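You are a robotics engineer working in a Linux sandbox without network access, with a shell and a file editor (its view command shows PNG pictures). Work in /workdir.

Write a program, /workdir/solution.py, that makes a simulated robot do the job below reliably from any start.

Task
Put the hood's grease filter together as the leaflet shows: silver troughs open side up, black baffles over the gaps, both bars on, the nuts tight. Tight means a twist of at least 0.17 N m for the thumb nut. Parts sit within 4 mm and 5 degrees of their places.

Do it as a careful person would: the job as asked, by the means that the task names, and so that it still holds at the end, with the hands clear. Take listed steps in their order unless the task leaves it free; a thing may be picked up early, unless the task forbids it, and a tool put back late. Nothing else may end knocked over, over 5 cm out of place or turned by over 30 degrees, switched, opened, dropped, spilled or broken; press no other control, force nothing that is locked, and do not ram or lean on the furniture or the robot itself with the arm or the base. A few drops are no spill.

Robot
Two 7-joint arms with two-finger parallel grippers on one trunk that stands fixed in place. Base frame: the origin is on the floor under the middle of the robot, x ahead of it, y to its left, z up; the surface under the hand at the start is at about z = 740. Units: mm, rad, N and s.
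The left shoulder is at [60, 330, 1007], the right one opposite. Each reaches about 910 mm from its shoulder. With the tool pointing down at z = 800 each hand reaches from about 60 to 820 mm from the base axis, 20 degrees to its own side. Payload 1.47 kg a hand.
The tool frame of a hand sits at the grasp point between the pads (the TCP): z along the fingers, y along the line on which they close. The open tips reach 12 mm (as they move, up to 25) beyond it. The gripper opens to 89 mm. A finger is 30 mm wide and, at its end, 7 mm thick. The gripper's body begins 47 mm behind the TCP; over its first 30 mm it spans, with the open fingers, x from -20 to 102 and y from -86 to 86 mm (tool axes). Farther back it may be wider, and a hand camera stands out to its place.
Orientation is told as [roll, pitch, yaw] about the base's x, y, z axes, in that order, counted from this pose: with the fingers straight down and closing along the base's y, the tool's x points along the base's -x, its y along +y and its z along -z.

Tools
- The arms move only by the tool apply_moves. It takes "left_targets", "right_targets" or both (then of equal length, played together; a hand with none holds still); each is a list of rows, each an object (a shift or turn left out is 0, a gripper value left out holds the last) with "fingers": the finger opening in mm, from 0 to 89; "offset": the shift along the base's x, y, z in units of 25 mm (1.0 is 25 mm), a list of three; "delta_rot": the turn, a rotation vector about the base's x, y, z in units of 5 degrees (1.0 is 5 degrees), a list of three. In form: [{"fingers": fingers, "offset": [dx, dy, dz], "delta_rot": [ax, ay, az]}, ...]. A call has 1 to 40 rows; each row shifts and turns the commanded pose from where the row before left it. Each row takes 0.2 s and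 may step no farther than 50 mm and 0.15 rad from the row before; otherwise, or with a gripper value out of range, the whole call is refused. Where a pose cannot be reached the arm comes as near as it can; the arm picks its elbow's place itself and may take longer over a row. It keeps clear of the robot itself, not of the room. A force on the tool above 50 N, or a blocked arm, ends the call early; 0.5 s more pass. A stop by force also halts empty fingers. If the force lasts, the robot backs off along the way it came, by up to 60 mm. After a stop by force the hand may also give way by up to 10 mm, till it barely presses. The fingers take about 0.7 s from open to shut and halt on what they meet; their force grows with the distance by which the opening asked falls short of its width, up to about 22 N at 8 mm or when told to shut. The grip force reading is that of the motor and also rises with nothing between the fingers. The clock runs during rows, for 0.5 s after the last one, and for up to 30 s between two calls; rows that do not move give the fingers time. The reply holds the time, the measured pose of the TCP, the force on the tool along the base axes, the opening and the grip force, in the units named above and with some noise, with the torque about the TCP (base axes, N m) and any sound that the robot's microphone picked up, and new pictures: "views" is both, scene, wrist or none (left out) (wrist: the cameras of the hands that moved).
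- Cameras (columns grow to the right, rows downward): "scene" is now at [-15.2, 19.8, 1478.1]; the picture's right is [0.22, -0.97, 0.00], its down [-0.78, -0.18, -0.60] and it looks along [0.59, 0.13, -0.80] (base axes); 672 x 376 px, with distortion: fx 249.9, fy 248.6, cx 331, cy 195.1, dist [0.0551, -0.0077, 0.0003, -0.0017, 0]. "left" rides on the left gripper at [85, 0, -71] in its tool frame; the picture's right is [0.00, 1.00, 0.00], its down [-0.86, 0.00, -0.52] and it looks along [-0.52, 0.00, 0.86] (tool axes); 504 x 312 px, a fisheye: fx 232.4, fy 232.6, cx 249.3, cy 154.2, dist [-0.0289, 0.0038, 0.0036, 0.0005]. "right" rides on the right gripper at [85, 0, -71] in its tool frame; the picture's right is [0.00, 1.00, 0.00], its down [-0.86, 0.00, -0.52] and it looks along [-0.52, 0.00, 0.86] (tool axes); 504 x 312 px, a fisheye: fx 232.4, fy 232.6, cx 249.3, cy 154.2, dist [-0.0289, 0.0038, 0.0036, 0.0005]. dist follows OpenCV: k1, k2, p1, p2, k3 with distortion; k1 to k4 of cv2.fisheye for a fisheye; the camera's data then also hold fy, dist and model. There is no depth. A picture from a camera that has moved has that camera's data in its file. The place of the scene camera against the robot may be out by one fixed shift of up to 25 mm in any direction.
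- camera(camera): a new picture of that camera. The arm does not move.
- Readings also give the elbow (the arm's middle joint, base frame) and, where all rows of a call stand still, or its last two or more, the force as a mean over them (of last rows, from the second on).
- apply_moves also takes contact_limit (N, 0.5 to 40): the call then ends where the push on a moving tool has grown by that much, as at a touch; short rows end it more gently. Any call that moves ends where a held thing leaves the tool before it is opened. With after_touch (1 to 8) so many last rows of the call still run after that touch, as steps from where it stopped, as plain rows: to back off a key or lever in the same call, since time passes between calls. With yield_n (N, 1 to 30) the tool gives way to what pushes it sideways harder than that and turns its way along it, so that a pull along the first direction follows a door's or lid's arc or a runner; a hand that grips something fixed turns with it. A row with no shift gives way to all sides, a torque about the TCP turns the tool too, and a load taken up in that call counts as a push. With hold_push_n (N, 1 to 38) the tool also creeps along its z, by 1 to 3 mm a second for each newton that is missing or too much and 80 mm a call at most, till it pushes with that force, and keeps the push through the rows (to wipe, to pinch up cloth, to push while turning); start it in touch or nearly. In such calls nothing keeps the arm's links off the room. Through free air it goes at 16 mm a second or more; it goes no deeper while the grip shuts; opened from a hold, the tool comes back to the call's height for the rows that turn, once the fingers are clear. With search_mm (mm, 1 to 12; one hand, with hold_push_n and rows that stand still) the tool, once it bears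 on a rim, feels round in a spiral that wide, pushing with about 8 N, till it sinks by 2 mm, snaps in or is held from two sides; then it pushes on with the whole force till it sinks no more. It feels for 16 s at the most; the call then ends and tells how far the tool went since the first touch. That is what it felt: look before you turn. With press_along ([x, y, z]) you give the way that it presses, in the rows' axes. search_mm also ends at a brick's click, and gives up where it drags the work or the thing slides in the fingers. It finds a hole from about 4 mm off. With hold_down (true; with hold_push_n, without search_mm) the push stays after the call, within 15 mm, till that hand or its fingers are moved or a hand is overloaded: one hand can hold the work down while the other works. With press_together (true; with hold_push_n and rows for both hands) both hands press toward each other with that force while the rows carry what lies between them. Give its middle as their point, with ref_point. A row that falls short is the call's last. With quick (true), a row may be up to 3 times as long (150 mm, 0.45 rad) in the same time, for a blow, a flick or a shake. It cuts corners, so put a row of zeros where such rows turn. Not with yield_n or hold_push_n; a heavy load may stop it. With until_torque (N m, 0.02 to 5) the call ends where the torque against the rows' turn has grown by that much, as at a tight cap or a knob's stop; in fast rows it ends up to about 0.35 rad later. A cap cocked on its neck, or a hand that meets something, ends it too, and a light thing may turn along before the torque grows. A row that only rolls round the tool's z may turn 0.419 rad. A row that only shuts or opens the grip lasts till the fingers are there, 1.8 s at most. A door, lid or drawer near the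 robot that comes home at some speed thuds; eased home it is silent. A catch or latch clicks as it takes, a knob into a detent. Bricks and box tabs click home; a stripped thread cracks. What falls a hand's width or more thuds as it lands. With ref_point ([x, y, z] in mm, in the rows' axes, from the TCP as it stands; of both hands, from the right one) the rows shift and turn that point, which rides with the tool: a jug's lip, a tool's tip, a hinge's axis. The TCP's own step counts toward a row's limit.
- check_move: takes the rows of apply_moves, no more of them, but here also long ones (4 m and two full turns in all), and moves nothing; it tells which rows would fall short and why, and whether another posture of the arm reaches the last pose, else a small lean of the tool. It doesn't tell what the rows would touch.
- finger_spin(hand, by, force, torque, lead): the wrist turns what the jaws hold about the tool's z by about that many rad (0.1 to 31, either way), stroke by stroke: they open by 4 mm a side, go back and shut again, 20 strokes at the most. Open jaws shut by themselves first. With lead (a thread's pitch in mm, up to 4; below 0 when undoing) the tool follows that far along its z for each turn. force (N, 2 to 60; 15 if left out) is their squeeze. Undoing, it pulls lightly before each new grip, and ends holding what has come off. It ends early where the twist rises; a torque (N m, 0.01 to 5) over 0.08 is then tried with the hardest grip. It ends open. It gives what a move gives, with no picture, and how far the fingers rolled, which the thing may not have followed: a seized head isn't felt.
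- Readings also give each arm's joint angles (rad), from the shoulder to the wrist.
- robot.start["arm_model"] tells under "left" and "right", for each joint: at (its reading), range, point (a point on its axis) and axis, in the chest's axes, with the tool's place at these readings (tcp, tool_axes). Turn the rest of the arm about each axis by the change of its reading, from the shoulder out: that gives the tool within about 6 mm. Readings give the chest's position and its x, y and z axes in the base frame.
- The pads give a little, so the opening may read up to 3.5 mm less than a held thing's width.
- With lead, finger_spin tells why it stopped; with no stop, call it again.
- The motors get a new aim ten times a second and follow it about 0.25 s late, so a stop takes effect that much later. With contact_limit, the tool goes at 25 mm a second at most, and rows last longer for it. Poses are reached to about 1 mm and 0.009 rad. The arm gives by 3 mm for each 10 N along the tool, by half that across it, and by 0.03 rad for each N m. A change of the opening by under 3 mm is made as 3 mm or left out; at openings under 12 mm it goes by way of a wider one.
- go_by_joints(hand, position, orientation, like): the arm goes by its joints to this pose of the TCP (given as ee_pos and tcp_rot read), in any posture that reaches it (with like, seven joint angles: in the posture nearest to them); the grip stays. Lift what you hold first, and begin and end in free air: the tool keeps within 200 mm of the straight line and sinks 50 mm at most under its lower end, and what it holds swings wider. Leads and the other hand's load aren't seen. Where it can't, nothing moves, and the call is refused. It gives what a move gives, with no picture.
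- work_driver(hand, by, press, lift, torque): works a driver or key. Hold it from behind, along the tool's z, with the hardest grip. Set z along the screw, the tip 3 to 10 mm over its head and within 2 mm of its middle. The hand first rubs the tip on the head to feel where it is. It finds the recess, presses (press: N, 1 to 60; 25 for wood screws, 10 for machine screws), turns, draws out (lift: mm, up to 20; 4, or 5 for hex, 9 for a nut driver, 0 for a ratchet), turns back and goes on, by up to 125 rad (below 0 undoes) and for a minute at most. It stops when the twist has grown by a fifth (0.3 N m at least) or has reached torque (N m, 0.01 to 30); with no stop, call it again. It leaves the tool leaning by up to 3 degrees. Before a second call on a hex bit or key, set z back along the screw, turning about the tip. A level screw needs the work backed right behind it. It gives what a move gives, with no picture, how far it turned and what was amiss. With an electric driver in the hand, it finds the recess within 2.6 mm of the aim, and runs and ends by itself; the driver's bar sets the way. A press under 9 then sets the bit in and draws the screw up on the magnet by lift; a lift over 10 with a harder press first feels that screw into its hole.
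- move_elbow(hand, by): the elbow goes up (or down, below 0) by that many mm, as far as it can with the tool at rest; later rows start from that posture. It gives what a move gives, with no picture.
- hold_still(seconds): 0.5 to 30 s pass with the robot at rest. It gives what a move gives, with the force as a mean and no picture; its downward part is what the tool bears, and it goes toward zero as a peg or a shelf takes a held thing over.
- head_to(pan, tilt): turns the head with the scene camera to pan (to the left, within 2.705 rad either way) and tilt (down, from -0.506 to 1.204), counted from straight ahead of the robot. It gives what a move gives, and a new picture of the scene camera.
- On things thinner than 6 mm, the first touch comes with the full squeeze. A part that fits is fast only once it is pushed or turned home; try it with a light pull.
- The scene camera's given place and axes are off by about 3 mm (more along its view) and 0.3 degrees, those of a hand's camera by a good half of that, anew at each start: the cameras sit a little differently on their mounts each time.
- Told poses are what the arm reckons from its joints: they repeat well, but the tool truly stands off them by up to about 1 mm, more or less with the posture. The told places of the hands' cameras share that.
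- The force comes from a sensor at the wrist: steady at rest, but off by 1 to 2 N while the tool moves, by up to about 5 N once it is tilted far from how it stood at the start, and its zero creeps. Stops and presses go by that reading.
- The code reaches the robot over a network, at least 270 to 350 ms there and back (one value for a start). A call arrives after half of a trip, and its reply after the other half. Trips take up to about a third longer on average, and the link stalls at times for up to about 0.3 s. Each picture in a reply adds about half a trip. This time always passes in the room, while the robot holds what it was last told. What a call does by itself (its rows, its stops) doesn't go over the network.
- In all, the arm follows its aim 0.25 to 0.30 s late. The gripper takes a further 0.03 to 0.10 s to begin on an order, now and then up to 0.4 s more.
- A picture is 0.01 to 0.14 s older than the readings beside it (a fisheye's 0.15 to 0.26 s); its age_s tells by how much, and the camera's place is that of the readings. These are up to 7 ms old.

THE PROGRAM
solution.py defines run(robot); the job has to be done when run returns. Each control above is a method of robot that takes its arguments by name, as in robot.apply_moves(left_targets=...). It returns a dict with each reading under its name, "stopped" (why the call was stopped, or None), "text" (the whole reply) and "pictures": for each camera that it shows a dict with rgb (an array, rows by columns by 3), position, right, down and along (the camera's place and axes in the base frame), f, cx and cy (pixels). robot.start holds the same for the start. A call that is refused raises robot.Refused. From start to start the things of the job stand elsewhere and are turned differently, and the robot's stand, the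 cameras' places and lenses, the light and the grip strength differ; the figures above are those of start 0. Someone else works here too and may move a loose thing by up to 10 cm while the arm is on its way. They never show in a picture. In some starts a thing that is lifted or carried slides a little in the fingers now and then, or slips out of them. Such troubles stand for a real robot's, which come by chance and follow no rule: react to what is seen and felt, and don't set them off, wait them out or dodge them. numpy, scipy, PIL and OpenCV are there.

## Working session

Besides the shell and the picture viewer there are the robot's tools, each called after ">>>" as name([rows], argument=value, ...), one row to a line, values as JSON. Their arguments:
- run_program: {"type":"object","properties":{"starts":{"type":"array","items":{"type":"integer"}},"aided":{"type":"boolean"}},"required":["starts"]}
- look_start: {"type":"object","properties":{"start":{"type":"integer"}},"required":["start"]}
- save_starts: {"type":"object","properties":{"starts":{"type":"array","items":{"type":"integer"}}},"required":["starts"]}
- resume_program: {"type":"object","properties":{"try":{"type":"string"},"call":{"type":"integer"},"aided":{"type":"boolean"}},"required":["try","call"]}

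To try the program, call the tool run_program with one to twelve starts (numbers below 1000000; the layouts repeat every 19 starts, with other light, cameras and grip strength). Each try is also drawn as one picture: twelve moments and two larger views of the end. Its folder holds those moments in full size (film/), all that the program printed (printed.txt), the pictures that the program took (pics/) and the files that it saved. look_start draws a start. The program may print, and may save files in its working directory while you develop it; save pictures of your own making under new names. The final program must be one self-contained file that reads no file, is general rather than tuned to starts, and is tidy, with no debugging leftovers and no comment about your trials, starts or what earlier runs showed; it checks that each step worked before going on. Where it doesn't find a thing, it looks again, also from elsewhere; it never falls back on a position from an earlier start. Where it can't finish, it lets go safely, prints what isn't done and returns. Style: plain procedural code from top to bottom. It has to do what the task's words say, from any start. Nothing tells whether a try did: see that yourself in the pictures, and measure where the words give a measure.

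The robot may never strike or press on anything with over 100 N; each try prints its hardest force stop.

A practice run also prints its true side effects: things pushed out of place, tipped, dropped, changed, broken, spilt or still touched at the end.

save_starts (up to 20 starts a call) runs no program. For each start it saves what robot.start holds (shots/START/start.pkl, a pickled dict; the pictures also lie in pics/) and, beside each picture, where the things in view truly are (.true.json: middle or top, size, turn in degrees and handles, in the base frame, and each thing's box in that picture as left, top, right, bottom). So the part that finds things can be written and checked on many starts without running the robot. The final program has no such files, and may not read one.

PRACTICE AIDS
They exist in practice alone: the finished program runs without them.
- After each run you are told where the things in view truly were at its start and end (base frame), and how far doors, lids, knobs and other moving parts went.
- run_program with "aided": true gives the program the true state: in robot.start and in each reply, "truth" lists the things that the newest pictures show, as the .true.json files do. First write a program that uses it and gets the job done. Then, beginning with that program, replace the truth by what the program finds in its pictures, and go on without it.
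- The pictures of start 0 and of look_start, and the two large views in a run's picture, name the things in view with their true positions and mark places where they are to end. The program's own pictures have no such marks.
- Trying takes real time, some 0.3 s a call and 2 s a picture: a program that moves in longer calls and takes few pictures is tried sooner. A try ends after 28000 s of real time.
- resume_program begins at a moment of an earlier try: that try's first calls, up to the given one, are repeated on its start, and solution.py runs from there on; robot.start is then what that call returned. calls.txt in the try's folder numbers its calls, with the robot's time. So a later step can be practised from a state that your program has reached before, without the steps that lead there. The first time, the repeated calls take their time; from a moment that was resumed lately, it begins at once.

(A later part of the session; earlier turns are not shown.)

```bash
cd /workdir && cat src/70_know.py src/80_grip.py
```

```text
# ---------------------------------------------------------------- knowing where things are

def seated(job):
    return [thing(kind, job.frame.pose @ PLACES[kind][number]) for kind, number in job.filled]


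def everything(job, but=None):
    return [other for other in (job.frame, *seated(job), *job.loose) if other is not but]


def empty_places(job, kind):
    return [number for number in range(len(PLACES[kind])) if (kind, number) not in job.filled]


def forget(job, part):
    job.loose = [other for other in job.loose if other is not part]


def same_thing(a, b):
    """Whether two findings rest on the same marks in the pictures."""
    if (a.kind == "nut") != (b.kind == "nut"):
        return False
    if a.kind == "nut":
        return apart(a.pose, b.pose) < 20
    return abs(a.pose[:3, 0] @ b.pose[:3, 0]) > 0.985 and overlap(a, b, -8)


def sunk(job, part):
    """Whether a finding lies within the frame's walls or a part that is fitted, where nothing loose can be."""
    return (part.kind != "nut" and clearance(spine(part.kind, part.pose, 22), [job.frame]) == 0
            or any(same_thing(part, other) and part.pose[2, 3] < other.pose[2, 3] + 8 for other in seated(job)))


def doubts_about(job, part):
    return sum(apart(part.pose, pose) < 20 for pose in job.doubts)


def pick_out(job, found):
    """The most credible findings, as many of each kind as are not yet in the frame."""
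    def credit(part):
        crossed = any(overlap(part, other, -2) for other in everything(job) if "nut" not in (part.kind, other.kind))
        return part.score - 0.25 * crossed - 0.5 * sunk(job, part) - 0.1 * doubts_about(job, part)

    job.loose = []
    while True:
        found = [part for part in found if part.score > 0.35 and not any(same_thing(part, other) for other in job.loose)
                 and sum(other.kind == part.kind for other in job.loose) < len(empty_places(job, part.kind))]
        if not found:
            return
        job.loose.append(max(found, key=credit))


def survey(job, attempt):
    """Look over the whole table with both hands, from other points at each attempt."""
    ahead, aside = ((0, 0), (25, 45), (-30, -45))[attempt % 3]
    views = []
    for hand in sorted(SIDE, key=lambda hand: hand != job.hand):
        own = []
        for x, y in ((520, 480), (680, 390), (520, 260), (680, 130), (520, 0)):
            travel(job, hand, upright(x + ahead, (y + aside) * SIDE[hand], 950, 90 * SIDE[hand]), None if own else 89)
            own.append(look(job, hand))
        cast = white_of(own)
        job.white[hand] = job.white[hand] + cast
        for view in own:
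            view.log -= cast
        views += own
    take_stock(job, views)


def on_table(job, point):
    """Whether a point lies over the stretch of table in front of the leaflet."""
    x, y = point[:2] - job.leaflet.pose[:2, 3]
    return x > -560 and abs(y) < 600 and clearance(point[None], [job.leaflet]) > 5


def take_stock(job, views):
    grid = grid_of((150, 1000), (-680, 760))
    maps = [overhead(views, grid, TABLE + height) for height in (5, 14, 23, 32, 41)]
    job.leaflet = max(filter(None, (job.leaflet, find_leaflet(views))), key=lambda leaflet: leaflet.score)
    job.boards = find_boards(maps[0])
    job.bare = SimpleNamespace(grid=grid, mask=bare_spots(overhead(views, grid, TABLE), 28))
    frames = []
    for merit, pose in sweep(maps[2:3], "frame", 23, 6):
        if job.frame and pose[:3, 0] @ job.frame.pose[:3, 0] < 0:
            pose = pose @ turn(z=180)
        if on_table(job, pose[:3, 3]):
            pose, score = fit("frame", pose, nearest(views, pose, 4), (3, 3, 0, 0, 0, 1))
            frames.append(thing("frame", pose, score + merit))
    if not frames:
        raise Setback("the frame is not in sight")
    job.frame = max(frames, key=lambda frame: frame.score)
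    pick_out(job, [part for part in long_parts(views, maps) + brass_spots(maps[1:]) if on_table(job, part.pose[:3, 3])])
    dbg_stock(job, frames)  #DBG


def calibrate_cameras(job):
    for hand in sorted(SIDE, key=lambda hand: hand != job.hand):
        if hand not in job.calibrated:
            x, y = job.frame.pose[:2, 3]
            tools = [upright(min(x, 620), y, TABLE + 110, SIDE[hand] * yaw) for yaw in (60, 150, 240)]
            views = look_from(job, hand, tools, job.frame.pose)
            mount_error, pose = calibrate(views, job.frame.pose)
            scores = [fit("frame", pose, [view], (0.3, 0.3, 0, 0, 0, 0.1))[1] for view in views]
            dbg('cal', hand, show(mount_error), show(pose), np.round(scores, 2))  #DBG
            if len(views) < 3 or min(scores) < 0.5:
                raise Setback("the frame is not where it was seen")
            job.mount_error[hand], job.frame.pose = mount_error, pose
            job.calibrated.add(hand)


def refit_frame(job, views, spread, in_front=()):
    others = everything(job, but=job.frame) + list(in_front)
    pose, score = fit("frame", job.frame.pose, views, (spread, spread, 0.4, 0.04, 0.04, spread / 3), others)
    dbg('   frame', show(pose), '%.2f' % score, err(job, 'frame', pose))  #DBG
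    if score < 0.5:
        raise Setback("the frame is not where it was seen")
    job.frame.pose = level(pose)
    return pose


def locate(kind, pose, views, freedom, others, span):
    """Fit a long part, also at points up to span along its length, where its sides look just the same."""
    first = fit(kind, pose, views, freedom, others)
    freedom = np.minimum(np.r_[5, freedom[1:]], (5, 1, 1, 1, 0.5, 0.5))
    slid = best_fit(kind, [first[0] @ shift(way) for way in range(-span, span + 1, 12)], views, freedom, others)
    return slid if slid[1] > first[1] + 0.03 else first


def settle(job, part, views):
    """Where a part lies nearly flat on the table or a board, take that for its exact height and tilt."""
    part.flat = False
    tilt, pitch = tilt_of(part.pose), np.degrees(abs(part.pose[2, 0]))
    nearly_flat = tilt < 12 if part.kind == "nut" else tilt < 8 and pitch < 2
    for floor in (TABLE, TABLE + BOARD):
        if nearly_flat and abs(part.pose[2, 3] - floor) < 3.5:
            start = level(shift(*carry(part.pose, (0, 0, 10))) @ turn(z=yaw_of(part.pose)), floor)
            part.pose = fit(part.kind, start, views, (1.5, 1, 0, 0, 0, 0.5), everything(job, but=part))[0]
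            part.flat = True


def examine(job, hand, part):
    """Look closely at a loose part and at its neighbours."""
    others = everything(job, but=part)
    if part.kind == "nut":
        middle = carry(part.pose, (0, 0, NUT_MIDDLE))
        tools = [upright(*middle + 83 * UP, SIDE[hand] * yaw) @ shift(-15) for yaw in (250, 150, 50)]
        views = look_from(job, hand, tools, shift(*middle), 89)
        middle, part.score = nut_middle(views, nut_middle(views, middle)[0])
        part.pose = fit_nut(views, middle)
    else:
        above = facing(hand, level(part.pose, part.pose[2, 3])) @ FINGERS_DOWN
        tools = [above @ shift(*offset) for offset in ((-60, -30, -100), (0, 0, -125), (30, 35, -75))]
        views = look_from(job, hand, tools, part.pose, 89)
        starts = [part.pose @ shift(z=8) @ turn(*tilt) @ shift(z=-8)
                  for tilt in ((0, 0), (18, 0), (-18, 0), (0, 5), (0, -5))]
        pose = best_fit(part.kind, starts, views, (6, 3, 3, 6, 1.5, 1.5), others)[0]
        part.pose, part.score = locate(part.kind, pose, views, (3, 1, 1, 3, 0.7, 0.7), others, 96)
        if part.kind != "bar":
            part.score *= identify(views, part.pose, (1, 1, 1, 1, 0.5, 0.5), others).kind == part.kind
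    dbg('examine', hand, part.kind, show(part.pose), '%.2f' % part.score, err(job, part.kind, part.pose))  #DBG
    if part.score < 0.57 - 0.04 * doubts_about(job, part) or sunk(job, part):
        job.doubts.append(part.pose)
        raise Setback(f"the {part.kind} is not where it was seen")
    settle(job, part, views)
    for other in job.loose:
        if other is not part and overlap(part, other, 45):
            if other.kind == "nut":
                middle, score = nut_middle(views, carry(other.pose, (0, 0, NUT_MIDDLE)))
                pose = shift(*middle - NUT_MIDDLE * UP)
            else:
                pose, score = fit(other.kind, other.pose, views, (5, 2, 2, 3, 0.7, 1), everything(job, but=other))
            if score > 0.6:
                other.pose = pose


def look_at_frame(job, spread):
    hand = min(SIDE, key=lambda hand: apart(shoulder(hand), job.frame.pose) - 60 * (hand == job.hand))
    above = facing(hand, job.frame.pose) @ FINGERS_DOWN
    views = look_from(job, hand, [above @ shift(x, y, -120) for x, y in ((30, 45), (-70, -45))], job.frame.pose, 89)
    refit_frame(job, views, spread)
    return views


def check_seat(job, kind, number, views):
    """Make sure that a part sits in its place."""
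    place = job.frame.pose @ PLACES[kind][number]
    others = [other for other in everything(job) if other.kind != kind or apart(other.pose, place) > 1]
    pose, score = fit(kind, place, views, (1, 1, 2, 2, 2, 0) if kind == "nut" else (1.5, 1.5, 1.5, 1, 0.5, 0.7), others)
    error = inverse(place) @ pose
    dbg('   seat', kind, number, show(error), '%.2f' % score)  #DBG
    if score < 0.5 or np.linalg.norm(error[:3, 3]) > 3.8 or tilt_of(error) > 4.5:
        job.filled.remove((kind, number))
        raise Setback(f"a {kind} does not sit in its place")


# ---------------------------------------------------------------- taking parts and setting them down

# The width between the pads, the height of the pinch on the part, how far the fingertips reach past
# it at best and at least, the pinch's offset along the part, and the height from which it is lowered.
HANDLING = {kind: SimpleNamespace(width=width, height=height, depth=depth, least=least, along=along, hover=hover)
            for kind, (width, height, depth, least, along, hover) in {
                "trough": (30, 10, 7.5, -1.5, -15, 24), "baffle": (31, 8, 5.5, -1.7, -15, 18),
                "bar": (11.5, 15, 7.5, -1, 0, 19), "nut": (24.8, NUT_MIDDLE, 4.8, -1, 0, 13),
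                "frame": (23, 17, 6, 0, 0, 0)}.items()}


def usual_hold(kind):
    """A part's pose in the tool's frame when it is held for fitting."""
    how = HANDLING[kind]
    return shift(how.along, 0, how.height - how.depth + fingertip(how.width)) @ FINGERS_DOWN


def righting_pitch(hold):
    """The pitch at which the tool comes nearest to holding the part upright, and the tilt that is left."""
    needed = np.degrees(np.arctan2(hold[0, 2], -hold[2, 2]))
    pitch = float(np.clip(needed, -25, 55))
    return pitch, abs(needed - pitch)


def pinches(job, part):
    """The ways to pinch a part: the pose between the pads, the width there, and a cost that is 0 for the usual way."""
    how = HANDLING[part.kind]
    if part.kind == "nut":
        middle = shift(*carry(part.pose, (0, 0, NUT_MIDDLE)))
        if tilt_of(part.pose) < 12 or tilt_of(part.pose) > 168:
            yaws = np.arange(0, 360, 15 if part.flat else 60)
        else:
            yaws = np.degrees(np.arctan2(part.pose[1, 2], part.pose[0, 2])) + np.array([0, 180])
        return [(middle @ turn(z=yaw) @ FINGERS_DOWN @ turn(y=pitch) @ shift(x), how.width, (abs(pitch) + abs(x)) / 25)
                for yaw in yaws for pitch in ([0] if part.flat else range(-25, 56, 10)) for x in (-8, -4, 0, 4, 8)]
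    if part.kind == "frame":
        ways = [(shift(132.6 * a, 0, how.height) @ turn(z=90), 4.7) for a in (1, -1)]
        ways += [(shift(24 * a, 88.5 * b, how.height), how.width) for a, b in SIGNS]
        ways += [(place @ shift(z=15), 11.5) for place in PLACES["bar"] if not empty_places(job, "nut")]
        ways = [(part.pose @ local, width) for local, width in ways]
        return [(pose @ turn(z=flip) @ FINGERS_DOWN, width, (pose[0, 3] + 4 * abs(pose[1, 3] - part.pose[1, 3])) / 50)
                for pose, width in ways for flip in (0, 180)]
    walls = [(0, how.width, 0)] + [(14.5 * side, 1, 4) for side in (1, -1) if part.kind == "trough"]
    return [(part.pose @ turn(z=flip) @ shift(along, across, how.height) @ FINGERS_DOWN,
             width, cost + abs(along - how.along) / 20)
            for flip in (0, 180) for along in ((-12, 0, 12) if part.kind == "bar" else range(-75, 76, 15))
            for across, width, cost in walls]


def grip_at(job, part, pinch, width):
    """The deepest grip at this pinch that keeps off the ground, with the opening that leaves the most room."""
    how = HANDLING[part.kind]
    askew = abs(pinch[:3, 1] @ part.pose[:3, 2]) * width / 2
    around = everything(job) + [job.leaflet]
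    for depth in np.arange(how.depth, how.least + askew, -0.7):
        tool = pinch @ shift(z=depth - fingertip(width))
        options = []
        for gap in (13, 9, 6):
            points = carry(tool, gripper_points(width + gap))
            swept = np.vstack([points, carry(tool, gripper_points(width))])
            if min(swept[:, 2].min() - TABLE, clearance(swept, job.boards)) > 1.3:
                options.append((min(clearance(points, around), 5), width + gap))
        if options and max(options)[0] > 1.5:
            room, wide = max(options)
            return SimpleNamespace(tool=tool, width=width, wide=wide, shallow=how.depth - depth + askew, room=room)
    return None


def plan_grip(job, hand, part):
    """The best grip that the hand can reach. It is exact if the part can be fitted straight from it."""
    grips = []
    for pinch, width, cost in pinches(job, part):
        pivot = carry(part.pose, (0, 0, NUT_MIDDLE)) if part.kind == "nut" else pinch[:3, 3]
        tool, lean = leaned(job, hand, pinch @ shift(z=-20), pivot)
        grip = None if tool is None else grip_at(job, part, tool @ shift(z=20), width)
        if grip:
            grip.exact = part.flat and cost == 0 and lean == 0 and grip.shallow < 1.5
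            grip.cost = cost + lean / 5 + grip.shallow / 2 + wrist_strain(hand, grip.tool) / 25
            grip.cost -= 1.5 * grip.room + 3 * grip.exact
            if part.kind == "nut":
                hold = inverse(grip.tool) @ part.pose
                pitch, tilt = righting_pitch(hold)
                points = np.vstack([carry(hold, (0, 0, NUT_MIDDLE)), gripper_points(width)])
                heights = carry(FINGERS_DOWN @ turn(y=pitch), points)[:, 2]
                grip.cost += tilt / 4 + abs(pitch) / 25 + max(0.0, heights[0] - NUT_MIDDLE - heights[1:].min()) / 2
            grips.append(grip)
    grips.sort(key=lambda grip: grip.cost)
    return next((grip for grip in grips[:25] if in_reach(job, hand, grip.tool)), None)


def approach(job, hand, part, tool, fingers):
    """Check that the part is still there, and come in along the fingers to this pose beside it."""
    before = tool @ shift(z=-32)
    travel(job, hand, tool @ shift(z=-55), fingers)
    view = look(job, hand)
    if part.kind == "nut":
        pose, score = fit("nut", part.pose, [view], (1, 1, 1, 2, 2, 0))
    else:
        pose, score = locate(part.kind, part.pose, [view], (2, 1.5, 0.5, 0.5, 0.3, 0.7), everything(job, but=part),
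                             span=0 if part.kind == "frame" else 48)
    dbg('   near', show(tool @ FINGERS_DOWN), 'seen %.2f %.1f' % (score, apart(pose, part.pose)))  #DBG
    if score < 0.45 or apart(pose, part.pose) > 5:
        raise Setback(f"the {part.kind} is no longer where it was")
    tips = shift(z=20)
    aim(job, hand, tips, before @ tips)
    feel(job, hand, (tool - before)[:3, 3], 4)
    if np.linalg.norm((tool_pose(job, hand) - tool)[:3, 3]) > 3.5:
        job.doubts.append(part.pose)
        raise Setback(f"the fingers met something on their way to the {part.kind}")


def close_on(job, hand, part, grip):
    dbg('   grip', 'w%.0f/%.0f room %.1f shallow %.1f exact %d cost %.1f' % (grip.width, grip.wide, grip.room, grip.shallow, grip.exact, grip.cost))  #DBG
    approach(job, hand, part, grip.tool, grip.wide)
    set_fingers(job, hand, 0)
    dbg('   shut', info(job, hand))  #DBG
    if not -4 < opening(job, hand) - grip.width < 4 + grip.shallow:
        job.doubts.append(part.pose)
        raise Setback(f"the fingers did not get hold of the {part.kind}")


def take(job, hand, part, grip):
    close_on(job, hand, part, grip)
    forget(job, part)
    job.held = SimpleNamespace(kind=part.kind, hold=inverse(grip.tool) @ part.pose, grip=grip)
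    rise(job, hand)
    if not holding(job):
        raise Setback(f"the {part.kind} slipped out of the fingers")


def rake(job, hand, part):
    """Draw a far long part nearer with the fingertips behind it; tell whether there was a way to do so."""
    away = unit(part.pose[:3, 1] * (1, 1, 0))
    away *= np.sign(away @ (part.pose - shoulder(hand))[:3, 3])
    around = everything(job, but=part) + job.boards
    near_side = spine(part.kind, part.pose) - 15 * away - 6 * UP
    free = next((way for way in range(0, 70, 4) if clearance(near_side - way * away, around) < 3), 90)
    for along in (0, 15, -15, 30, -30) if free > 20 else ():
        behind = carry(part.pose, (along, 0, 5)) + 39 * away
        tool = upright(*behind + fingertip(40) * UP, np.degrees(np.arctan2(-away[1], -away[0])))
        tool = leaned(job, hand, tool, behind)[0]
        if tool is not None:
            tool = shift(z=part.pose[2, 3] + 3 - carry(tool, gripper_points(40))[:, 2].min()) @ tool
            room = clearance(carry(tool, gripper_points(40)), around + [part, job.leaflet])
            if room > 2 and in_reach(job, hand, tool):
                approach(job, hand, part, tool, 40)
                feel(job, hand, (10 - free) * away, 5)
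                dbg('   raked', free, info(job, hand))  #DBG
                part.pose = shift(*((tool_pose(job, hand) - tool)[:3, 3] @ away + 5) * away) @ part.pose
                feel(job, hand, 3 * away + 15 * UP, 5)
                return True
    return False


def drag_clear(job, hand, part):
    """Press the fingertips on a hemmed-in part and drag it to more room; tell whether there was a way to do so."""
    solid = carry(part.pose, SHAPES[part.kind].boxes.reshape(-1, 3))
    middle, top = (solid.min(0) + solid.max(0)) / 2, solid[:, 2].max()
    girth = ring(0, 0, 0, SHAPES[part.kind].size[1] / 2, 12)[:, :3]
    outline = np.vstack([spine(part.kind, part.pose) + offset for offset in girth])
    outline[:, 2] = max(middle[2], TABLE + 7)
    around = everything(job, but=part) + [job.leaflet] + (job.boards if solid[:, 2].min() < TABLE + 4 else [])
    way = max(ring(0, 0, 0, 36, 24)[:, :3],
              key=lambda way: sum(clearance(outline + share * way, around, 25) for share in (0.2, 0.4, 0.7, 1))
              - way[0] / 12 - 2 * max(700, apart(shoulder(hand), shift(*middle + way))))
    for yaw in range(60, 240, 15):
        tool = leaned(job, hand, upright(*middle[:2], top + fingertip(0), SIDE[hand] * yaw), middle)[0]
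        if tool is not None:
            points = carry(tool, gripper_points(0))
            lowest = points[points[:, 2] < points[:, 2].min() + 2].mean(0)
            tool = shift(*(middle - lowest)[:2], top + 5 - lowest[2]) @ tool
            if clearance(carry(shift(z=-7) @ tool, gripper_points(0)), around) > 1.5 and in_reach(job, hand, tool):
                approach(job, hand, part, tool, 0)
                feel(job, hand, -10 * UP, 2, step=2)
                rub(job, hand, [way / 18] * 18)
                dbg('   dragged', way.round(), info(job, hand))  #DBG
                part.pose = shift(*0.7 * way) @ part.pose
                rise(job, hand)
                return True
    return False


def holding(job):
    return job.held is not None and opening(job, job.hand) > job.held.grip.width - 4.5


def release(job, width):
    job.held = None
    set_fingers(job, job.hand, width)
    rise(job, job.hand)


def free_spots(job, next_hand, keep_free):
    """Poses of the tool at which the held part rests on bare table, the nearest to the frame first."""
    hand, held = job.hand, job.held
    pitch = righting_pitch(held.hold)[0]
    middle = spine(held.kind, held.hold)
    around = everything(job) + job.boards + list(keep_free)
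    spots = job.frame.pose[:2, 3] + np.mgrid[-340:-60:20, -400:401:25].reshape(2, -1).T
    for spot in sorted(spots, key=lambda spot: np.linalg.norm((spot - job.frame.pose[:2, 3]) * (3, 1))):
        for yaw in (90, 135, 180, 225, 270, 45) if held.kind == "nut" else (90,):
            tool = upright(0, 0, 0, SIDE[hand] * yaw) @ turn(y=pitch)
            lowest = carry(tool, gripper_points(25))[:, 2].min()
            tool = shift(*spot - carry(tool, middle.mean(0))[:2], TABLE - lowest) @ tool
            points = carry(tool, middle) * (1, 1, 0) + (TABLE + 5) * UP
            cells = np.clip((points[:, :2] - job.bare.grid[0, 0]) / CELL, 0, np.array(job.bare.mask.shape) - 1)
            if (job.bare.mask[tuple(cells.astype(int).T)].all() and on_table(job, points.mean(0))
                    and clearance(points, around, 48) >= 48 and clearance(carry(tool, gripper_points(50)), around) > 10
                    and 250 < stretch(hand, tool) < EASY_REACH and apart(shoulder(next_hand), shift(*spot)) < 640):
                yield tool


def set_down(job, next_hand, keep_free=()):
    """Put the held part upright on the table within reach of the next hand, or else back where it lay."""
    hand, held = job.hand, job.held
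    spots = islice(free_spots(job, next_hand, keep_free), 30)
    tool = next((tool for tool in spots if in_reach(job, hand, tool)), held.grip.tool)
    travel(job, hand, tool)
    touched = feel(job, hand, (tool - tool_pose(job, hand))[:3, 3] - 4 * UP, 3)
    above = (tool_pose(job, hand) - tool)[2, 3]
    dbg('   down', show(tool @ FINGERS_DOWN), 'above %.1f' % above, touched)  #DBG
    middle = carry(tool @ held.hold, (0, 0, 8))
    if not holding(job) or not touched or above > 18:
        job.bare.mask[np.linalg.norm(job.bare.grid - middle[:2], axis=2) < 60] = False
        raise Setback(f"the {held.kind} could not be set down")
    job.loose.append(thing(held.kind, shift(*middle[:2], TABLE) @ turn(z=yaw_of(tool @ held.hold))))
    release(job, held.grip.width + (24 if held.kind == "nut" else 13))
    if tool is held.grip.tool:
        raise Setback(f"no room is known to set the {held.kind} down")


def let_go(job):
    """Leave the working hand empty and clear of the table."""
    if holding(job):
        set_down(job, job.hand)
    elif job.hand:
        release(job, opening(job, job.hand) + 7)
```

```bash
cd /workdir && cat src/90_job.py; cat dbg.py; cat build.sh final.sh ed.py
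```

```text
# ---------------------------------------------------------------- fitting the parts

def place_for(hand, frame, kind, number):
    """The pose of a place in the frame, turned to suit the wrist."""
    place = frame @ PLACES[kind][number]
    return shift(*place[:3, 3]) @ turn(z=90 * SIDE[hand]) if kind == "nut" else facing(hand, place)


def effort(hand, frame, kind, number):
    return stretch(hand, place_for(hand, frame, kind, number) @ inverse(usual_hold(kind)))


def places_served(job, hand, kind):
    """The empty places that this hand reaches, those hardest for the other hand first."""
    numbers = [number for number in empty_places(job, kind) if effort(hand, job.frame.pose, kind, number) <= EASY_REACH]
    return sorted(numbers, key=lambda number: -effort(OTHER[hand], job.frame.pose, kind, number))


def refit_hold(job, views):
    """Measure how the part sits in the fingers, and return it as it hangs in the last view."""
    held = job.held
    riding = [copy(view) for view in views]
    for view in riding:
        view.camera = inverse(view.tool) @ view.camera
        if held.kind == "bar":
            view.faint = 0.05  # its black handle lies in the hand's shadow, where grain looks like faint edges
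    if held.kind == "nut":
        hold, score = fit("nut", held.hold, riding, (1.5, 0.15, 0.5, 0.2, 0.5, 0))
    else:
        hold, score = locate(held.kind, held.hold, riding, (3, 0.15, 1.5, 0.15, 0.4, 0.1), (), 12)
    dbg('   hold', show(hold @ FINGERS_DOWN), '%.2f' % score)  #DBG
    slid = abs(hold[0, 3] - HANDLING[held.kind].along)
    if not holding(job) or score < 0.5 or slid > (2.5 if held.kind == "nut" else 20):
        raise Setback(f"the {held.kind} has shifted in the fingers")
    held.hold = hold
    return [thing(held.kind, view.tool @ hold) for view in views]


def height_over(job, place):
    return (tool_pose(job, job.hand) @ job.held.hold - place)[2, 3]


def lay_in(job, hand, number):
    """Lower the held trough, baffle or bar into its place."""
    held, how = job.held, HANDLING[job.held.kind]
    for along, yaw in ((0, 0), (0, 0), (0, 0.4), (0, -0.4), (1.5, 0), (-1.5, 0)):
        hover = shift(z=how.hover) @ place_for(hand, job.frame.pose, held.kind, number) @ inverse(held.hold)
        inward = np.sign((inverse(hover) @ job.frame.pose)[1, 3])
        travel(job, hand, hover @ (shift(30, 45 * inward, -45) if held.kind == "bar" else shift(15, 0, -20)))
        view = look(job, hand)
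        frame = refit_frame(job, [view], 1.5, refit_hold(job, [view]))
        place = place_for(hand, frame, held.kind, number)
        aim(job, hand, held.hold, shift(z=how.hover) @ place @ shift(along) @ turn(z=yaw))
        feel(job, hand, -(how.hover + 4) * UP, 3, step=3)
        dbg('   laid %.1f' % height_over(job, place), info(job, hand)[:90])  #DBG
        for _ in range(2):
            if holding(job) and 3.5 <= height_over(job, place) < how.hover:
                stir(job, hand)
                dbg('   stir %.1f' % height_over(job, place), info(job, hand)[:90])  #DBG
        if holding(job) and height_over(job, place) < 3.5:
            release(job, how.width + 6)
            job.filled.append((held.kind, number))
            check_seat(job, held.kind, number, look_from(job, hand, [hover @ shift(10, 20 * inward, -45)], place, 89))
            return
    raise Setback(f"the {held.kind} does not go into its place")


def likeliest_point(taps):
    """Where the nut most likely drops onto its stud: it dips the deeper, the nearer to that point it is tapped."""
    grid = np.dstack(np.mgrid[-5:5.1:0.2, -5:5.1:0.2])
    belief = (1 + ((grid / (2, 1.4)) ** 2).sum(2)) ** -3
    stud_top = max(tap.height for tap in taps)
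    for tap in taps:
        felt = 1.6 if tap.wedged else stud_top - tap.height
        dip = 3 * np.exp(-((grid - tap.point) ** 2).sum(2) / 0.8)
        spread = 0.3 + 0.25 * dip
        belief *= np.exp(-((felt - dip) / spread) ** 2 / 2) / spread + 0.05
    return grid.reshape(-1, 2)[cv2.GaussianBlur(belief, (0, 0), 2).argmax()]


def find_thread(job, hand, number):
    """Tap the held nut on its stud, first off the middle to feel the stud's height, until it sinks on freely."""
    held = job.held
    place = place_for(hand, job.frame.pose, "nut", number)
    tools = [place @ turn(z=SIDE[hand] * yaw) @ shift(z=35) @ inverse(held.hold) for yaw in (150, -30)]
    views = look_from(job, hand, tools, place)
    frame = refit_frame(job, views, 1.5, refit_hold(job, views)[:1])
    hover = shift(z=HANDLING["nut"].hover) @ place_for(hand, frame, "nut", number)
    taps = []
    for _ in range(36):
        point = likeliest_point(taps) if taps else np.array([0, 3.0])
        aim(job, hand, held.hold, hover @ shift(*point))
        at_rest = job.reading[hand + "_wrist_force"][2]
        touched = feel(job, hand, -10 * UP, 2, step=1.5)
        height = (tool_pose(job, hand) @ held.hold)[2, 3]
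        dbg('   tap', np.round(point, 1), '%.1f' % height, touched, job.reading[hand + '_wrist_force'], at_rest)  #DBG
        if not (touched and holding(job)):
            break
        wedged = job.reading[hand + "_wrist_force"][2] < at_rest - 1.8
        if any(tap.height > height + 2.3 for tap in taps) and (not wedged or sum(tap.wedged for tap in taps) >= 4):
            return
        lift(job, hand, hover[2, 3] - height)
        taps.append(SimpleNamespace(point=point, height=height, wedged=wedged))
    raise Setback("the nut does not find its stud")


def tighten(job, hand, number):
    """Spin the nut that is between the fingers down its stud until it is tight."""
    job.held, reason = None, ""
    for torque in (0.25, 0.25, 0.25, 0.23, 0.21, 0.19):
        job.reading = job.robot.finger_spin(hand=hand, by=31, force=15, torque=torque, lead=1.0)
        dbg('   spin', info(job, hand))  #DBG
        reason = job.reading["stopped"] or ""
        if reason:
            break
    release(job, 38)
    unwind(job, hand)
    if "torque asked for" not in reason:
        raise Setback("the nut does not get tight")
    job.filled.append(("nut", number))
    place = place_for(hand, job.frame.pose, "nut", number)
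    tools = [place @ turn(z=SIDE[hand] * yaw) @ shift(z=75) @ FINGERS_DOWN for yaw in (90, -30)]
    views = look_from(job, hand, tools, place, 89)
    refit_frame(job, views, 3)
    check_seat(job, "nut", number, views)


def deliver(job, hand):
    """Fit the held part, or set it down for a better grip or for the other hand."""
    held = job.held
    numbers = places_served(job, hand, held.kind)
    if not (numbers and held.grip.exact):
        set_down(job, hand if numbers else OTHER[hand])
        return
    held.hold = shift(*held.hold[:3, 3]) @ FINGERS_DOWN
    if held.kind == "nut":
        find_thread(job, hand, numbers[0])
        tighten(job, hand, numbers[0])
    else:
        lay_in(job, hand, numbers[0])


def hand_for(job, part):
    """The hand that can both take the part and fit it, or else the one nearest to it."""
    costs = {}
    for hand in SIDE:
        distance = apart(shoulder(hand), part.pose)
        can_fit = distance < 690 and bool(places_served(job, hand, part.kind))
        costs[hand] = distance - 60 * (hand == job.hand and distance < 640) - 1000 * can_fit
    return min(costs, key=costs.get)


def found_in_place(job, hand, part):
    """If the part already lies in a place or is on a stud, finish it there and tell so."""
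    for number in places_served(job, hand, part.kind):
        place = place_for(hand, job.frame.pose, part.kind, number)
        above = (part.pose - place)[2, 3]
        if part.kind == "nut" and apart(part.pose, place) < 4 and above < 8:
            approach(job, hand, part, shift(z=max(above, 0)) @ place @ inverse(usual_hold("nut")), 38)
            forget(job, part)
            tighten(job, hand, number)
            return True
        if apart(part.pose, place) < 3.5 and above < 2.5 and abs(part.pose[:3, 0] @ place[:3, 0]) > 0.9995:
            forget(job, part)
            job.filled.append((part.kind, number))
            return True
    return False


def handle_one(job, kind):
    """Fit one part of this kind, or move one to where it can be gripped for fitting."""
    parts = sorted((part for part in job.loose if part.kind == kind),
                   key=lambda part: apart(shoulder(hand_for(job, part)), part.pose) + 300 * doubts_about(job, part)
                   - 400 * overlap(part, job.frame) + 1000 * (not places_served(job, hand_for(job, part), kind)))
    if not parts:
        raise Setback(f"no loose {kind} is in sight")
    for part in parts:
        hand = hand_for(job, part)
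        examine(job, hand, part)
        if found_in_place(job, hand, part):
            return
        grip = plan_grip(job, hand, part)
        if grip:
            take(job, hand, part, grip)
            deliver(job, hand)
            return
        if kind in ("trough", "baffle") and apart(shoulder(hand), part.pose) > 700 and rake(job, hand, part):
            return
    crowding = [other for other in job.loose if other.kind != kind and any(overlap(part, other, 25) for part in parts)]
    if any(move_aside(job, other) for other in crowding):
        return
    if not any(drag_clear(job, hand_for(job, part), part) for part in parts):
        raise Setback(f"no {kind} can be gripped where it lies")


def move_aside(job, part, keep_free=()):
    """Put a part down somewhere else; tell whether it could be gripped."""
    hand = min(SIDE, key=lambda hand: apart(shoulder(hand), part.pose))
    examine(job, hand, part)
    grip = plan_grip(job, hand, part)
    if grip:
        take(job, hand, part, grip)
        set_down(job, hand, keep_free)
    return bool(grip)


# ---------------------------------------------------------------- the frame

def all_in_reach(job, frame, spare=0.0):
    return all(min(effort(hand, frame, kind, number) for hand in SIDE) <= EASY_REACH - spare
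               for kind in PLACES for number in empty_places(job, kind))


def slide_frame(job, way):
    """Slide the frame by its near side: drawn in a firm grip, but pushed in a loose one so that it cannot dig in."""
    look_at_frame(job, 3)
    hand, start = job.hand, job.frame.pose
    grip = plan_grip(job, hand, job.frame)
    if not grip:
        raise Setback("the frame cannot be gripped")
    close_on(job, hand, job.frame, grip)
    if way[0] > 0:
        set_fingers(job, hand, grip.width + 4)
    before = tool_pose(job, hand)
    feel(job, hand, way, 15)
    dbg('   slid', way, info(job, hand))  #DBG
    gone = (tool_pose(job, hand) - before)[:3, 3] * (1, 1, 0)
    job.frame.pose = shift(*gone) @ start
    release(job, grip.wide)
    look_at_frame(job, 5)


def bring_frame_near(job):
    """Draw the frame toward the robot if some of its places are out of reach."""
    frame, edges = job.frame.pose, SHAPES["frame"].edges
    if all_in_reach(job, frame):
        return
    outline = carry(frame, edges[edges[:, 2] == 0, :3] + 5 * UP)
    options = []
    for angle in np.radians((0, 3, -3, 6, -6, 10, -10, 16, -16, 25, -25)):
        heading = np.array([-np.cos(angle), np.sin(angle), 0])
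        distance = next((d for d in range(10, 220, 5) if all_in_reach(job, shift(*d * heading) @ frame, 8)), None)
        if distance:
            swept = np.vstack([outline + d * heading for d in np.linspace(4, distance, 12)])
            in_way = [part for part in job.loose if clearance(swept, [part]) < min(3, 0.7 * clearance(outline, [part]))]
            cost = distance + 100 * len(in_way) - 30 * min(clearance(swept, job.boards), 6)
            options.append((cost, distance * heading, in_way))
    if not options:
        raise Setback("the frame is out of reach")
    _, way, in_way = min(options, key=lambda option: option[0])
    for part in in_way:
        if not move_aside(job, part, [thing("frame", shift(*share * way) @ frame) for share in (0.5, 1)]):
            raise Setback(f"a {part.kind} is in the frame's way and cannot be gripped")
    if job.home is None:
        job.home = frame
    slide_frame(job, way)
    if not all_in_reach(job, job.frame.pose):
        raise Setback("the frame did not come within reach")


# ---------------------------------------------------------------- the whole job

def assemble(job):
    """Carry on from wherever the work stands."""
    calibrate_cameras(job)
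    for kind, places in PLACES.items():
        for _ in range(4 * len(places)):
            if empty_places(job, kind):
                bring_frame_near(job)
                handle_one(job, kind)
        if empty_places(job, kind):
            raise Setback(f"a {kind} is still missing from the frame")
        unchecked = [number for number in range(len(places)) if (kind, number) not in job.checked]
        views = look_at_frame(job, 2) if unchecked else []
        for number in unchecked:
            job.checked.add((kind, number))
            check_seat(job, kind, number, views)
    if job.home is not None and apart(job.home, job.frame.pose) > 20:
        slide_frame(job, (job.home - job.frame.pose)[:3, 3])


def run(robot):
    job = SimpleNamespace(robot=robot, reading=robot.start, hand=None, held=None, frame=None, home=None, leaflet=None,
                          boards=[], bare=None, loose=[], filled=[], doubts=[], calibrated=set(), checked=set(),
                          mount_error={hand: np.eye(4) for hand in SIDE}, white={hand: 0.0 for hand in SIDE})
    dbg_start(job)  #DBG
    for attempt in range(24):
        try:
            let_go(job)
            if job.frame is None:
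                park(job, "left")
                park(job, "right")
            survey(job, attempt)
            assemble(job)
            break
        except (Setback, robot.Refused) as trouble:
            print(f"Setback: {trouble}")
            dbg_setback(job, attempt)  #DBG
    for _ in range(3):
        try:
            let_go(job)
            if job.hand:
                park(job, job.hand)
        except (Setback, robot.Refused) as trouble:
            print(f"Setback: {trouble}")
    missing = [f"{len(empty_places(job, kind))} x {kind}" for kind in PLACES if empty_places(job, kind)]
    print("Not fitted: " + ", ".join(missing) if missing else "The filter is assembled and its nuts are tight.")
LOG=open('log.txt','w',buffering=1) if not globals().get('OFFLINE') else None
JOB=[]
def dbg(*a):
    s=' '.join(str(x) for x in a)
    if LOG: LOG.write('%4d %5.0f %s\n'%(JOB[0].robot.n,JOB[0].reading['time'],s))
    else: print(s)
def err(job,kind,pose):
    T=[t for t in getattr(job,'seen_truth',[]) if KIND.get(t['name'])==kind]
    if not T: return ''
    c=carry(pose,(0,0,{'frame':19,'trough':8,'baffle':7,'bar':11,'nut':7.5}[kind]))
    t=min(T,key=lambda t:np.linalg.norm(c-t['centre']))
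    return 'err%s t%d'%((c-t['centre']).round(1),t['tilt'])
def dbg_stock(job,frames):
    dbg('stock frame',show(job.frame.pose),'%.2f'%job.frame.score,['%.2f'%f.score for f in frames[:3]],'leaflet',job.leaflet.pose[:2,3].round(),'%.2f'%job.leaflet.score,len(job.boards))
    for k in PLACES: dbg('   ',k,' '.join('(%d,%d,%d|%.2f)'%(*p.pose[:3,3],p.score) for p in job.loose if p.kind==k))
class Counted:
    def __init__(s,r): s.r=r; s.n=0; s.start=r.start; s.Refused=r.Refused
    def __getattr__(s,k):
        def f(**kw):
            s.n+=1; return getattr(s.r,k)(**kw)
        return f
def dbg_start(job):
    JOB.append(job); job.robot=Counted(job.robot)
def dbg_setback(job,attempt):
    import sys
    dbg('SETBACK',sys.exc_info()[1],'|',info(job,job.hand or 'left'))
    dbg('   truth',[(KIND[t['name']],t['centre'],t['yaw'],t['tilt']) for t in getattr(job,'seen_truth',[]) if t['name'] in KIND and job.hand and np.hypot(*(np.array(t['centre'])-job.reading[job.hand+'_ee_pos'])[:2])<90])
    if attempt>=MAXSET: raise SystemExit
MAXSET=30
#!/bin/bash
cd /workdir; cat src/*.py "$@" > solution.py; python3 -m py_compile solution.py
#!/bin/bash
# the finished program: no debugging lines, no aids
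cd /workdir; cat src/*.py | grep -v '#DBG' > solution.py; python3 -m py_compile solution.py && ! grep -n -i "dbg\|truth\|open(" solution.py
def sub(f,a,b,n=1):
    f='/workdir/src/'+[x for x in __import__('os').listdir('/workdir/src') if x.startswith(str(f))][0] if isinstance(f,int) else f
    s=open(f).read(); assert a in s,(f,a); assert n==0 or s.count(a)==1,(f,a,s.count(a)); open(f,'w').write(s.replace(a,b))
```

```bash
cd /workdir && grep -n "SETBACK" runs/035_start204/log.txt | head -12 | cut -c1-260; wc -l runs/035_start204/log.txt
```

```text
76: 199   324 SETBACK the right arm was stopped: stopped in row 4 (right hand): the held thing left the tool; the commanded pose is now the measured one | [614.7, -219.9, 823.7] F[0.2, 0.0, -0.4] T[0.01, 0.02, 0.01] w0.0 stopped in row 4 (right hand): the held
118: 310   498 SETBACK the right arm was stopped: stopped in row 6 (right hand): the held thing left the tool; the commanded pose is now the measured one | [671.6, -99.9, 828.8] F[0.3, 0.4, -0.4] T[-0.05, 0.05, 0.01] w0.0 stopped in row 6 (right hand): the hel
131: 353   581 SETBACK the baffle could not be set down | [433.8, 67.0, 767.5] F[0.7, -0.5, -1.1] T[0.08, 0.1, 0.0] w13.3 stopped in row 16 (right hand): the force on the tool changed by as much as was asked; the commanded pose now lies on the row's line, as f
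143: 389   651 SETBACK the fingers did not get hold of the baffle | [442.3, 36.4, 780.7] F[0.2, 0.5, 0.3] T[-0.06, 0.01, 0.03] w13.6 
233: 682  1083 SETBACK the left arm was stopped: stopped in row 4 (left hand): the held thing left the tool; the commanded pose is now the measured one | [436.2, 242.0, 822.7] F[-0.6, 0.4, -0.4] T[-0.06, -0.09, 0.0] w0.0 stopped in row 4 (left hand): the held 
245: 721  1156 SETBACK the fingers did not get hold of the baffle | [430.3, 269.6, 773.3] F[-0.1, 0.3, 0.0] T[-0.06, 0.0, 0.01] w2.7 
291: 873  1388 SETBACK the baffle is no longer where it was | [425.4, 63.1, 830.4] F[-1.0, -0.1, -0.2] T[0.02, -0.16, 0.01] w44.4 
309: 939  1507 SETBACK the fingers met something on their way to the baffle | [375.3, 47.0, 776.1] F[-0.6, 0.0, -0.4] T[0.0, -0.09, 0.0] w0.0 stopped in row 9 (left hand): the force on the tool changed by as much as was asked; the commanded pose now lies on th
333:1032  1656 SETBACK the baffle is not where it was seen | [206.1, 20.3, 823.7] F[-0.8, -0.5, -0.6] T[0.07, -0.1, 0.0] w88.7 
341:1063  1720 SETBACK the baffle is not where it was seen | [645.0, 41.9, 826.5] F[-0.1, -0.4, -0.2] T[0.07, -0.02, 0.0] w88.7 
349:1094  1787 SETBACK the baffle is not where it was seen | [647.2, -55.2, 826.3] F[-0.7, 0.1, -0.5] T[-0.01, -0.1, 0.0] w88.7 
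357:1125  1850 SETBACK the baffle is not where it was seen | [646.7, -8.3, 828.2] F[0.1, -0.5, 0.1] T[0.1, -0.02, -0.01] w88.7 
454 runs/035_start204/log.txt
```

View /workdir/runs/035_start204/film.png

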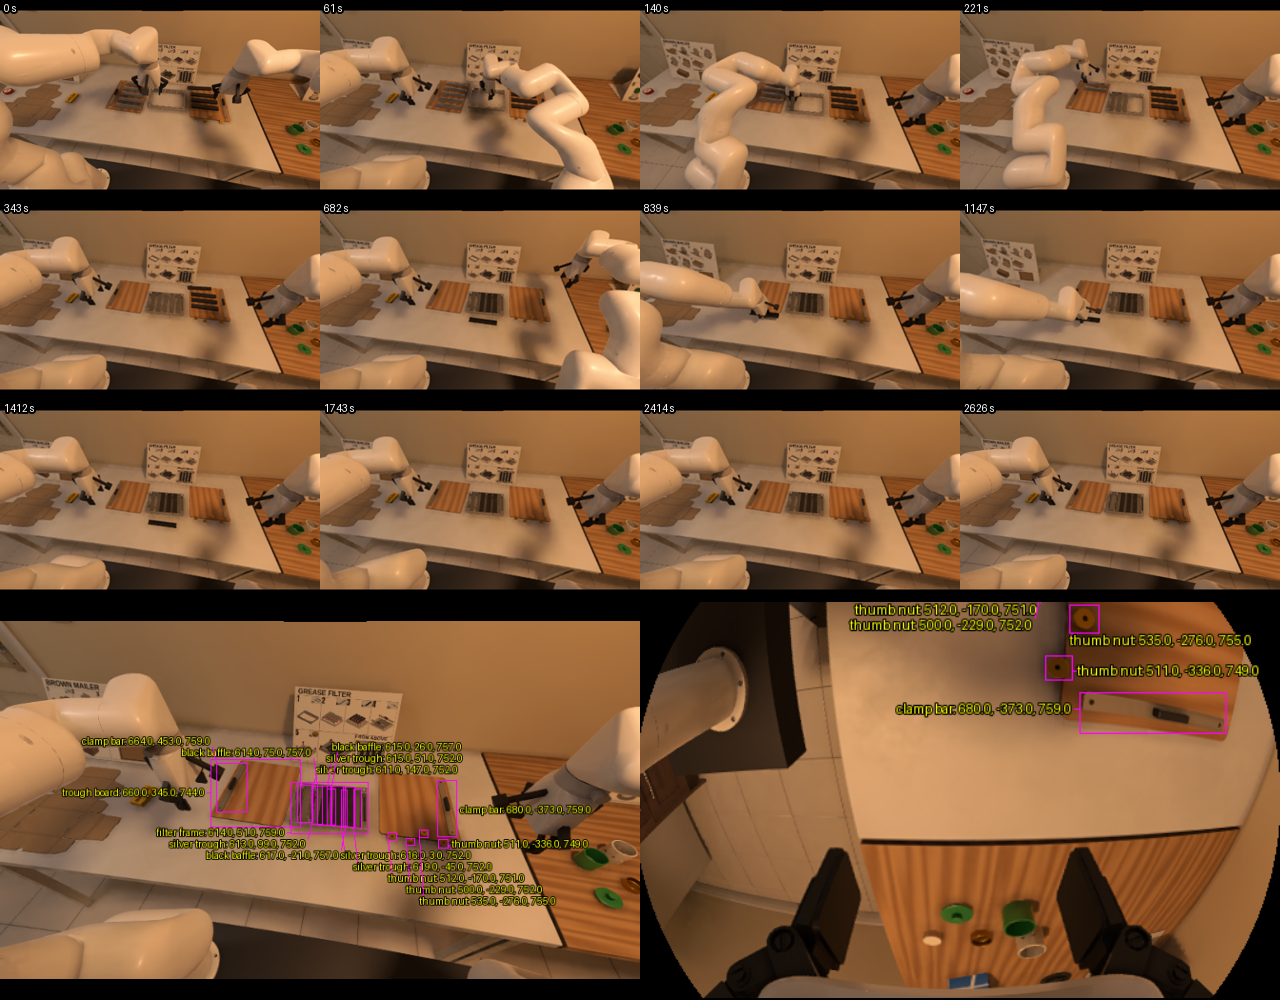

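```bash
cd /workdir && sed -n 104,200p runs/035_start204/log.txt | cut -c1-230
```

```text
 278   449    grip w31/44 room 5.0 shallow 0.0 exact 1 cost -10.5
 280   452    near (735.0 -219.7 775.6 | 0.00 0.00 -90.16) seen 0.92 0.4
 281   454    aim 1 (-0.0 0.3 -0.7 | 0.11 -0.11 0.13)
 283   458    shut [735.6, -219.8, 775.7] F[0.4, 0.1, -0.3] T[-0.04, 0.03, 0.02] w30.8 
 286   464    hold (-15.3 -0.0 28.9 | -0.00 0.15 -0.04) 0.93
 286   464    frame (614.2 51.0 739.7 | -0.00 -0.00 92.10) 0.88 
 289   468    aim 0.4 (0.0 0.2 0.5 | 0.00 0.03 -0.08)
 290   470    laid -0.9 [629.2, 75.5, 777.7] F[0.5, -0.3, -0.9] T[0.04, 0.05, 0.0] w30.8 stopped in row 8 (right h
 294   475    seat baffle 2 (-0.7 -0.4 -0.2 | -0.32 -0.21 -0.22) 0.92
 300   483 examine right baffle (812.3 -207.8 748.1 | -2.61 -0.48 93.81) 0.88 
 301   483    grip w31/44 room 5.0 shallow 6.3 exact 0 cost -2.2
 303   486    near (806.7 -193.7 778.7 | 10.43 1.19 -86.11) seen 0.83 0.4
 305   489    aim 0.7 (0.0 -0.0 0.9 | 0.12 0.14 -0.08)
 307   494    shut [806.6, -194.0, 778.6] F[0.4, -0.1, -0.5] T[0.05, -0.01, 0.02] w32.0 
 310   498 SETBACK the right arm was stopped: stopped in row 6 (right hand): the held thing left the tool; the commanded pose is now the measured one | [671.6, -99.9, 828.8] F[0.3, 0.4, -0.4] T[-0.05, 0.05, 0.01] w0.0 stopped in r
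 310   498    truth []
 333   533 stock frame (614.4 51.3 740.0 | -0.00 -0.00 92.01) 1.18 ['1.18', '0.99', '0.94'] leaflet [855.  46.] 0.98 3
 333   533     trough 
 333   533     baffle (731,-146,744|0.83)
 333   533     bar (679,-372,748|1.03) (664,452,747|0.95)
 333   533     nut (510,-336,744|0.88) (498,-226,744|0.81) (538,-278,744|0.71) (514,-168,744|0.62)
 341   559 examine right baffle (729.5 -148.1 749.1 | -3.89 5.58 92.24) 0.65 
 342   559    grip w31/44 room 5.0 shallow 0.7 exact 0 cost -7.1
 344   564    near (726.9 -130.5 775.8 | 3.89 -5.58 -87.76) seen 0.67 0.9
 347   568    aim 0.4 (0.5 0.3 -0.2 | 0.10 -0.03 -0.05)
 349   572    shut [727.2, -130.4, 776.7] F[0.1, -0.1, 1.8] T[0.0, 0.02, 0.01] w32.5 
 353   581    down (434.4 66.3 765.3 | 0.00 0.00 -90.00) above 2.2 True
 353   581 SETBACK the baffle could not be set down | [433.8, 67.0, 767.5] F[0.7, -0.5, -1.1] T[0.08, 0.1, 0.0] w13.3 stopped in row 16 (right hand): the force on the tool changed by as much as was asked; the commanded pose now li
 353   581    truth []
 377   624 stock frame (614.3 51.4 740.0 | 0.00 -0.00 92.05) 1.25 ['1.25', '0.99', '0.90'] leaflet [855.  46.] 0.98 3
 377   624     trough 
 377   624     baffle (436,51,752|0.70)
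 377   624     bar (679,-372,748|1.04) (663,452,747|0.94)
 377   624     nut (498,-226,744|0.90) (508,-330,744|0.84) (514,-170,744|0.73) (534,-268,753|0.65)
 383   642 examine left baffle (439.8 51.2 753.9 | 4.72 -0.73 89.71) 0.58 
 384   642    grip w31/44 room 5.0 shallow 0.0 exact 0 cost -7.5
 386   645    near (442.0 35.8 781.3 | 4.72 -0.73 89.71) seen 0.48 0.5
 387   647    aim 1 (-0.0 -0.1 -0.1 | 0.03 0.10 0.05)
 389   651    shut [442.3, 36.4, 780.7] F[0.2, 0.5, 0.3] T[-0.06, 0.01, 0.03] w13.6 
 389   651 SETBACK the fingers did not get hold of the baffle | [442.3, 36.4, 780.7] F[0.2, 0.5, 0.3] T[-0.06, 0.01, 0.03] w13.6 
 389   651    truth []
 413   693 stock frame (614.7 51.7 740.0 | 0.00 -0.00 91.86) 1.21 ['1.21', '0.98', '0.90'] leaflet [855.  46.] 0.98 3
 413   693     trough 
 413   693     baffle (454,51,737|0.84)
 413   693     bar (679,-372,747|1.06) (663,452,748|0.93)
 413   693     nut (498,-228,744|0.90) (514,-168,744|0.90) (528,-276,744|0.87) (510,-330,744|0.81)
 421   718 examine left baffle (457.4 49.5 731.8 | 0.65 1.81 89.62) 0.71 
 422   718    grip w31/44 room 5.0 shallow 7.0 exact 0 cost -3.2
 424   722    near (457.6 20.6 767.4 | 0.65 1.81 89.62) seen 0.80 0.7
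 425   724    aim 1 (-0.3 -0.0 0.4 | -0.04 -0.20 -0.10)
 427   728    shut [458.0, 20.6, 766.7] F[-0.3, 0.6, 0.3] T[-0.11, -0.05, 0.01] w31.3 
 431   737    down (434.7 271.7 765.3 | 0.00 0.00 90.00) above 2.5 True
 439   746 examine left baffle (437.8 301.9 735.8 | -8.69 4.89 89.39) 0.71 
 440   746    grip w31/44 room 5.0 shallow 7.0 exact 0 cost -4.0
 442   749    near (432.5 289.9 771.2 | -8.69 4.89 89.39) seen 0.89 0.7
 445   753    aim 0.4 (0.5 -0.5 -0.5 | 0.42 -0.03 -0.05)
 447   757    shut [431.4, 290.5, 771.5] F[-0.4, 1.3, 1.1] T[-0.24, 0.02, -0.02] w32.0 
 451   764    down (434.7 286.7 765.3 | 0.00 0.00 90.00) above 7.4 True
 459   773 examine left baffle (437.7 299.5 731.6 | 1.32 1.79 89.66) 0.78 
 460   773    grip w31/44 room 5.0 shallow 7.0 exact 0 cost -2.5
 462   776    near (438.2 255.6 767.6 | 1.32 1.79 89.66) seen 0.85 3.1
 465   780    aim 0.4 (0.4 -0.2 -0.9 | 0.12 -0.19 0.04)
 467   784    shut [437.7, 255.7, 767.7] F[-0.3, 0.9, 0.0] T[-0.11, -0.08, 0.03] w31.3 
 471   792    down (434.7 256.7 765.3 | 0.00 0.00 90.00) above 3.5 True
 479   801 examine left baffle (437.2 301.0 731.4 | 1.20 1.71 89.94) 0.75 
 480   801    grip w31/44 room 5.0 shallow 7.0 exact 0 cost -2.5
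 482   804    near (437.9 257.0 767.4 | 1.20 1.71 89.94) seen 0.83 3.0
 485   808    aim 0.4 (-0.3 0.1 -0.2 | -0.17 0.07 -0.13)
 487   813    shut [437.0, 257.0, 767.1] F[-0.6, 0.9, 0.1] T[-0.17, -0.12, 0.02] w31.3 
 491   820    down (434.7 256.7 765.3 | 0.00 0.00 90.00) above 3.5 True
 499   828 examine left baffle (436.7 302.3 734.9 | -6.65 4.37 89.20) 0.75 
 500   828    grip w31/44 room 5.0 shallow 7.0 exact 0 cost -4.0
 502   832    near (432.5 290.0 770.4 | -6.65 4.37 89.20) seen 0.89 0.6
 503   833    aim 1 (0.2 -0.2 0.2 | -0.06 -0.19 0.02)
 505   838    shut [432.8, 289.6, 771.1] F[-0.3, 1.0, 0.9] T[-0.1, -0.02, 0.02] w31.6 
 509   845    down (434.7 286.7 765.3 | 0.00 0.00 90.00) above 6.1 True
 517   854 examine left baffle (438.4 299.8 731.7 | -0.96 1.77 89.97) 0.72 
 518   854    grip w31/44 room 5.0 shallow 7.0 exact 0 cost -2.5
 520   857    near (437.8 255.9 767.7 | -0.96 1.77 89.97) seen 0.80 1.2
 522   860    aim 0.7 (0.3 0.3 -0.0 | 0.24 -0.05 0.07)
 524   864    shut [437.4, 256.3, 767.7] F[-0.6, 0.8, 0.7] T[-0.02, -0.07, 0.01] w31.3 
 528   871    down (434.7 256.7 765.3 | 0.00 0.00 90.00) above 3.9 True
 536   880 examine left baffle (437.3 301.3 731.4 | 0.45 1.78 90.13) 0.77 
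 537   880    grip w31/44 room 5.0 shallow 7.0 exact 0 cost -2.5
 539   883    near (437.7 257.4 767.4 | 0.45 1.78 90.13) seen 0.81 3.2
 541   886    aim 0.7 (-0.1 -0.0 -0.3 | 0.16 -0.18 0.12)
 543   890    shut [437.2, 257.6, 767.7] F[-0.5, 0.7, 0.4] T[-0.13, -0.1, 0.0] w31.3 
 547   897    down (434.7 256.7 765.3 | 0.00 0.00 90.00) above 2.9 True
 555   906 examine left baffle (437.5 301.1 731.5 | 0.26 1.77 90.11) 0.73 
 556   906    grip w31/44 room 5.0 shallow 7.0 exact 0 cost -3.2
 558   909    near (437.8 272.2 767.0 | 0.26 1.77 90.11) seen 0.83 0.5
 561   913    aim 0.4 (-0.3 -0.2 -0.1 | -0.14 0.13 -0.01)
 563   917    shut [437.6, 272.1, 766.7] F[-0.3, 0.6, -0.2] T[-0.1, -0.06, 0.02] w31.3 
 567   924    down (434.7 271.7 765.3 | 0.00 0.00 90.00) above 3.8 True
 575   933 examine left baffle (437.8 301.5 732.1 | 0.11 1.97 90.14) 0.72 
 576   933    grip w31/44 room 5.0 shallow 7.0 exact 0 cost -4.0
 578   936    near (437.9 287.7 767.2 | 0.11 1.97 90.14) seen 0.81 0.7
```

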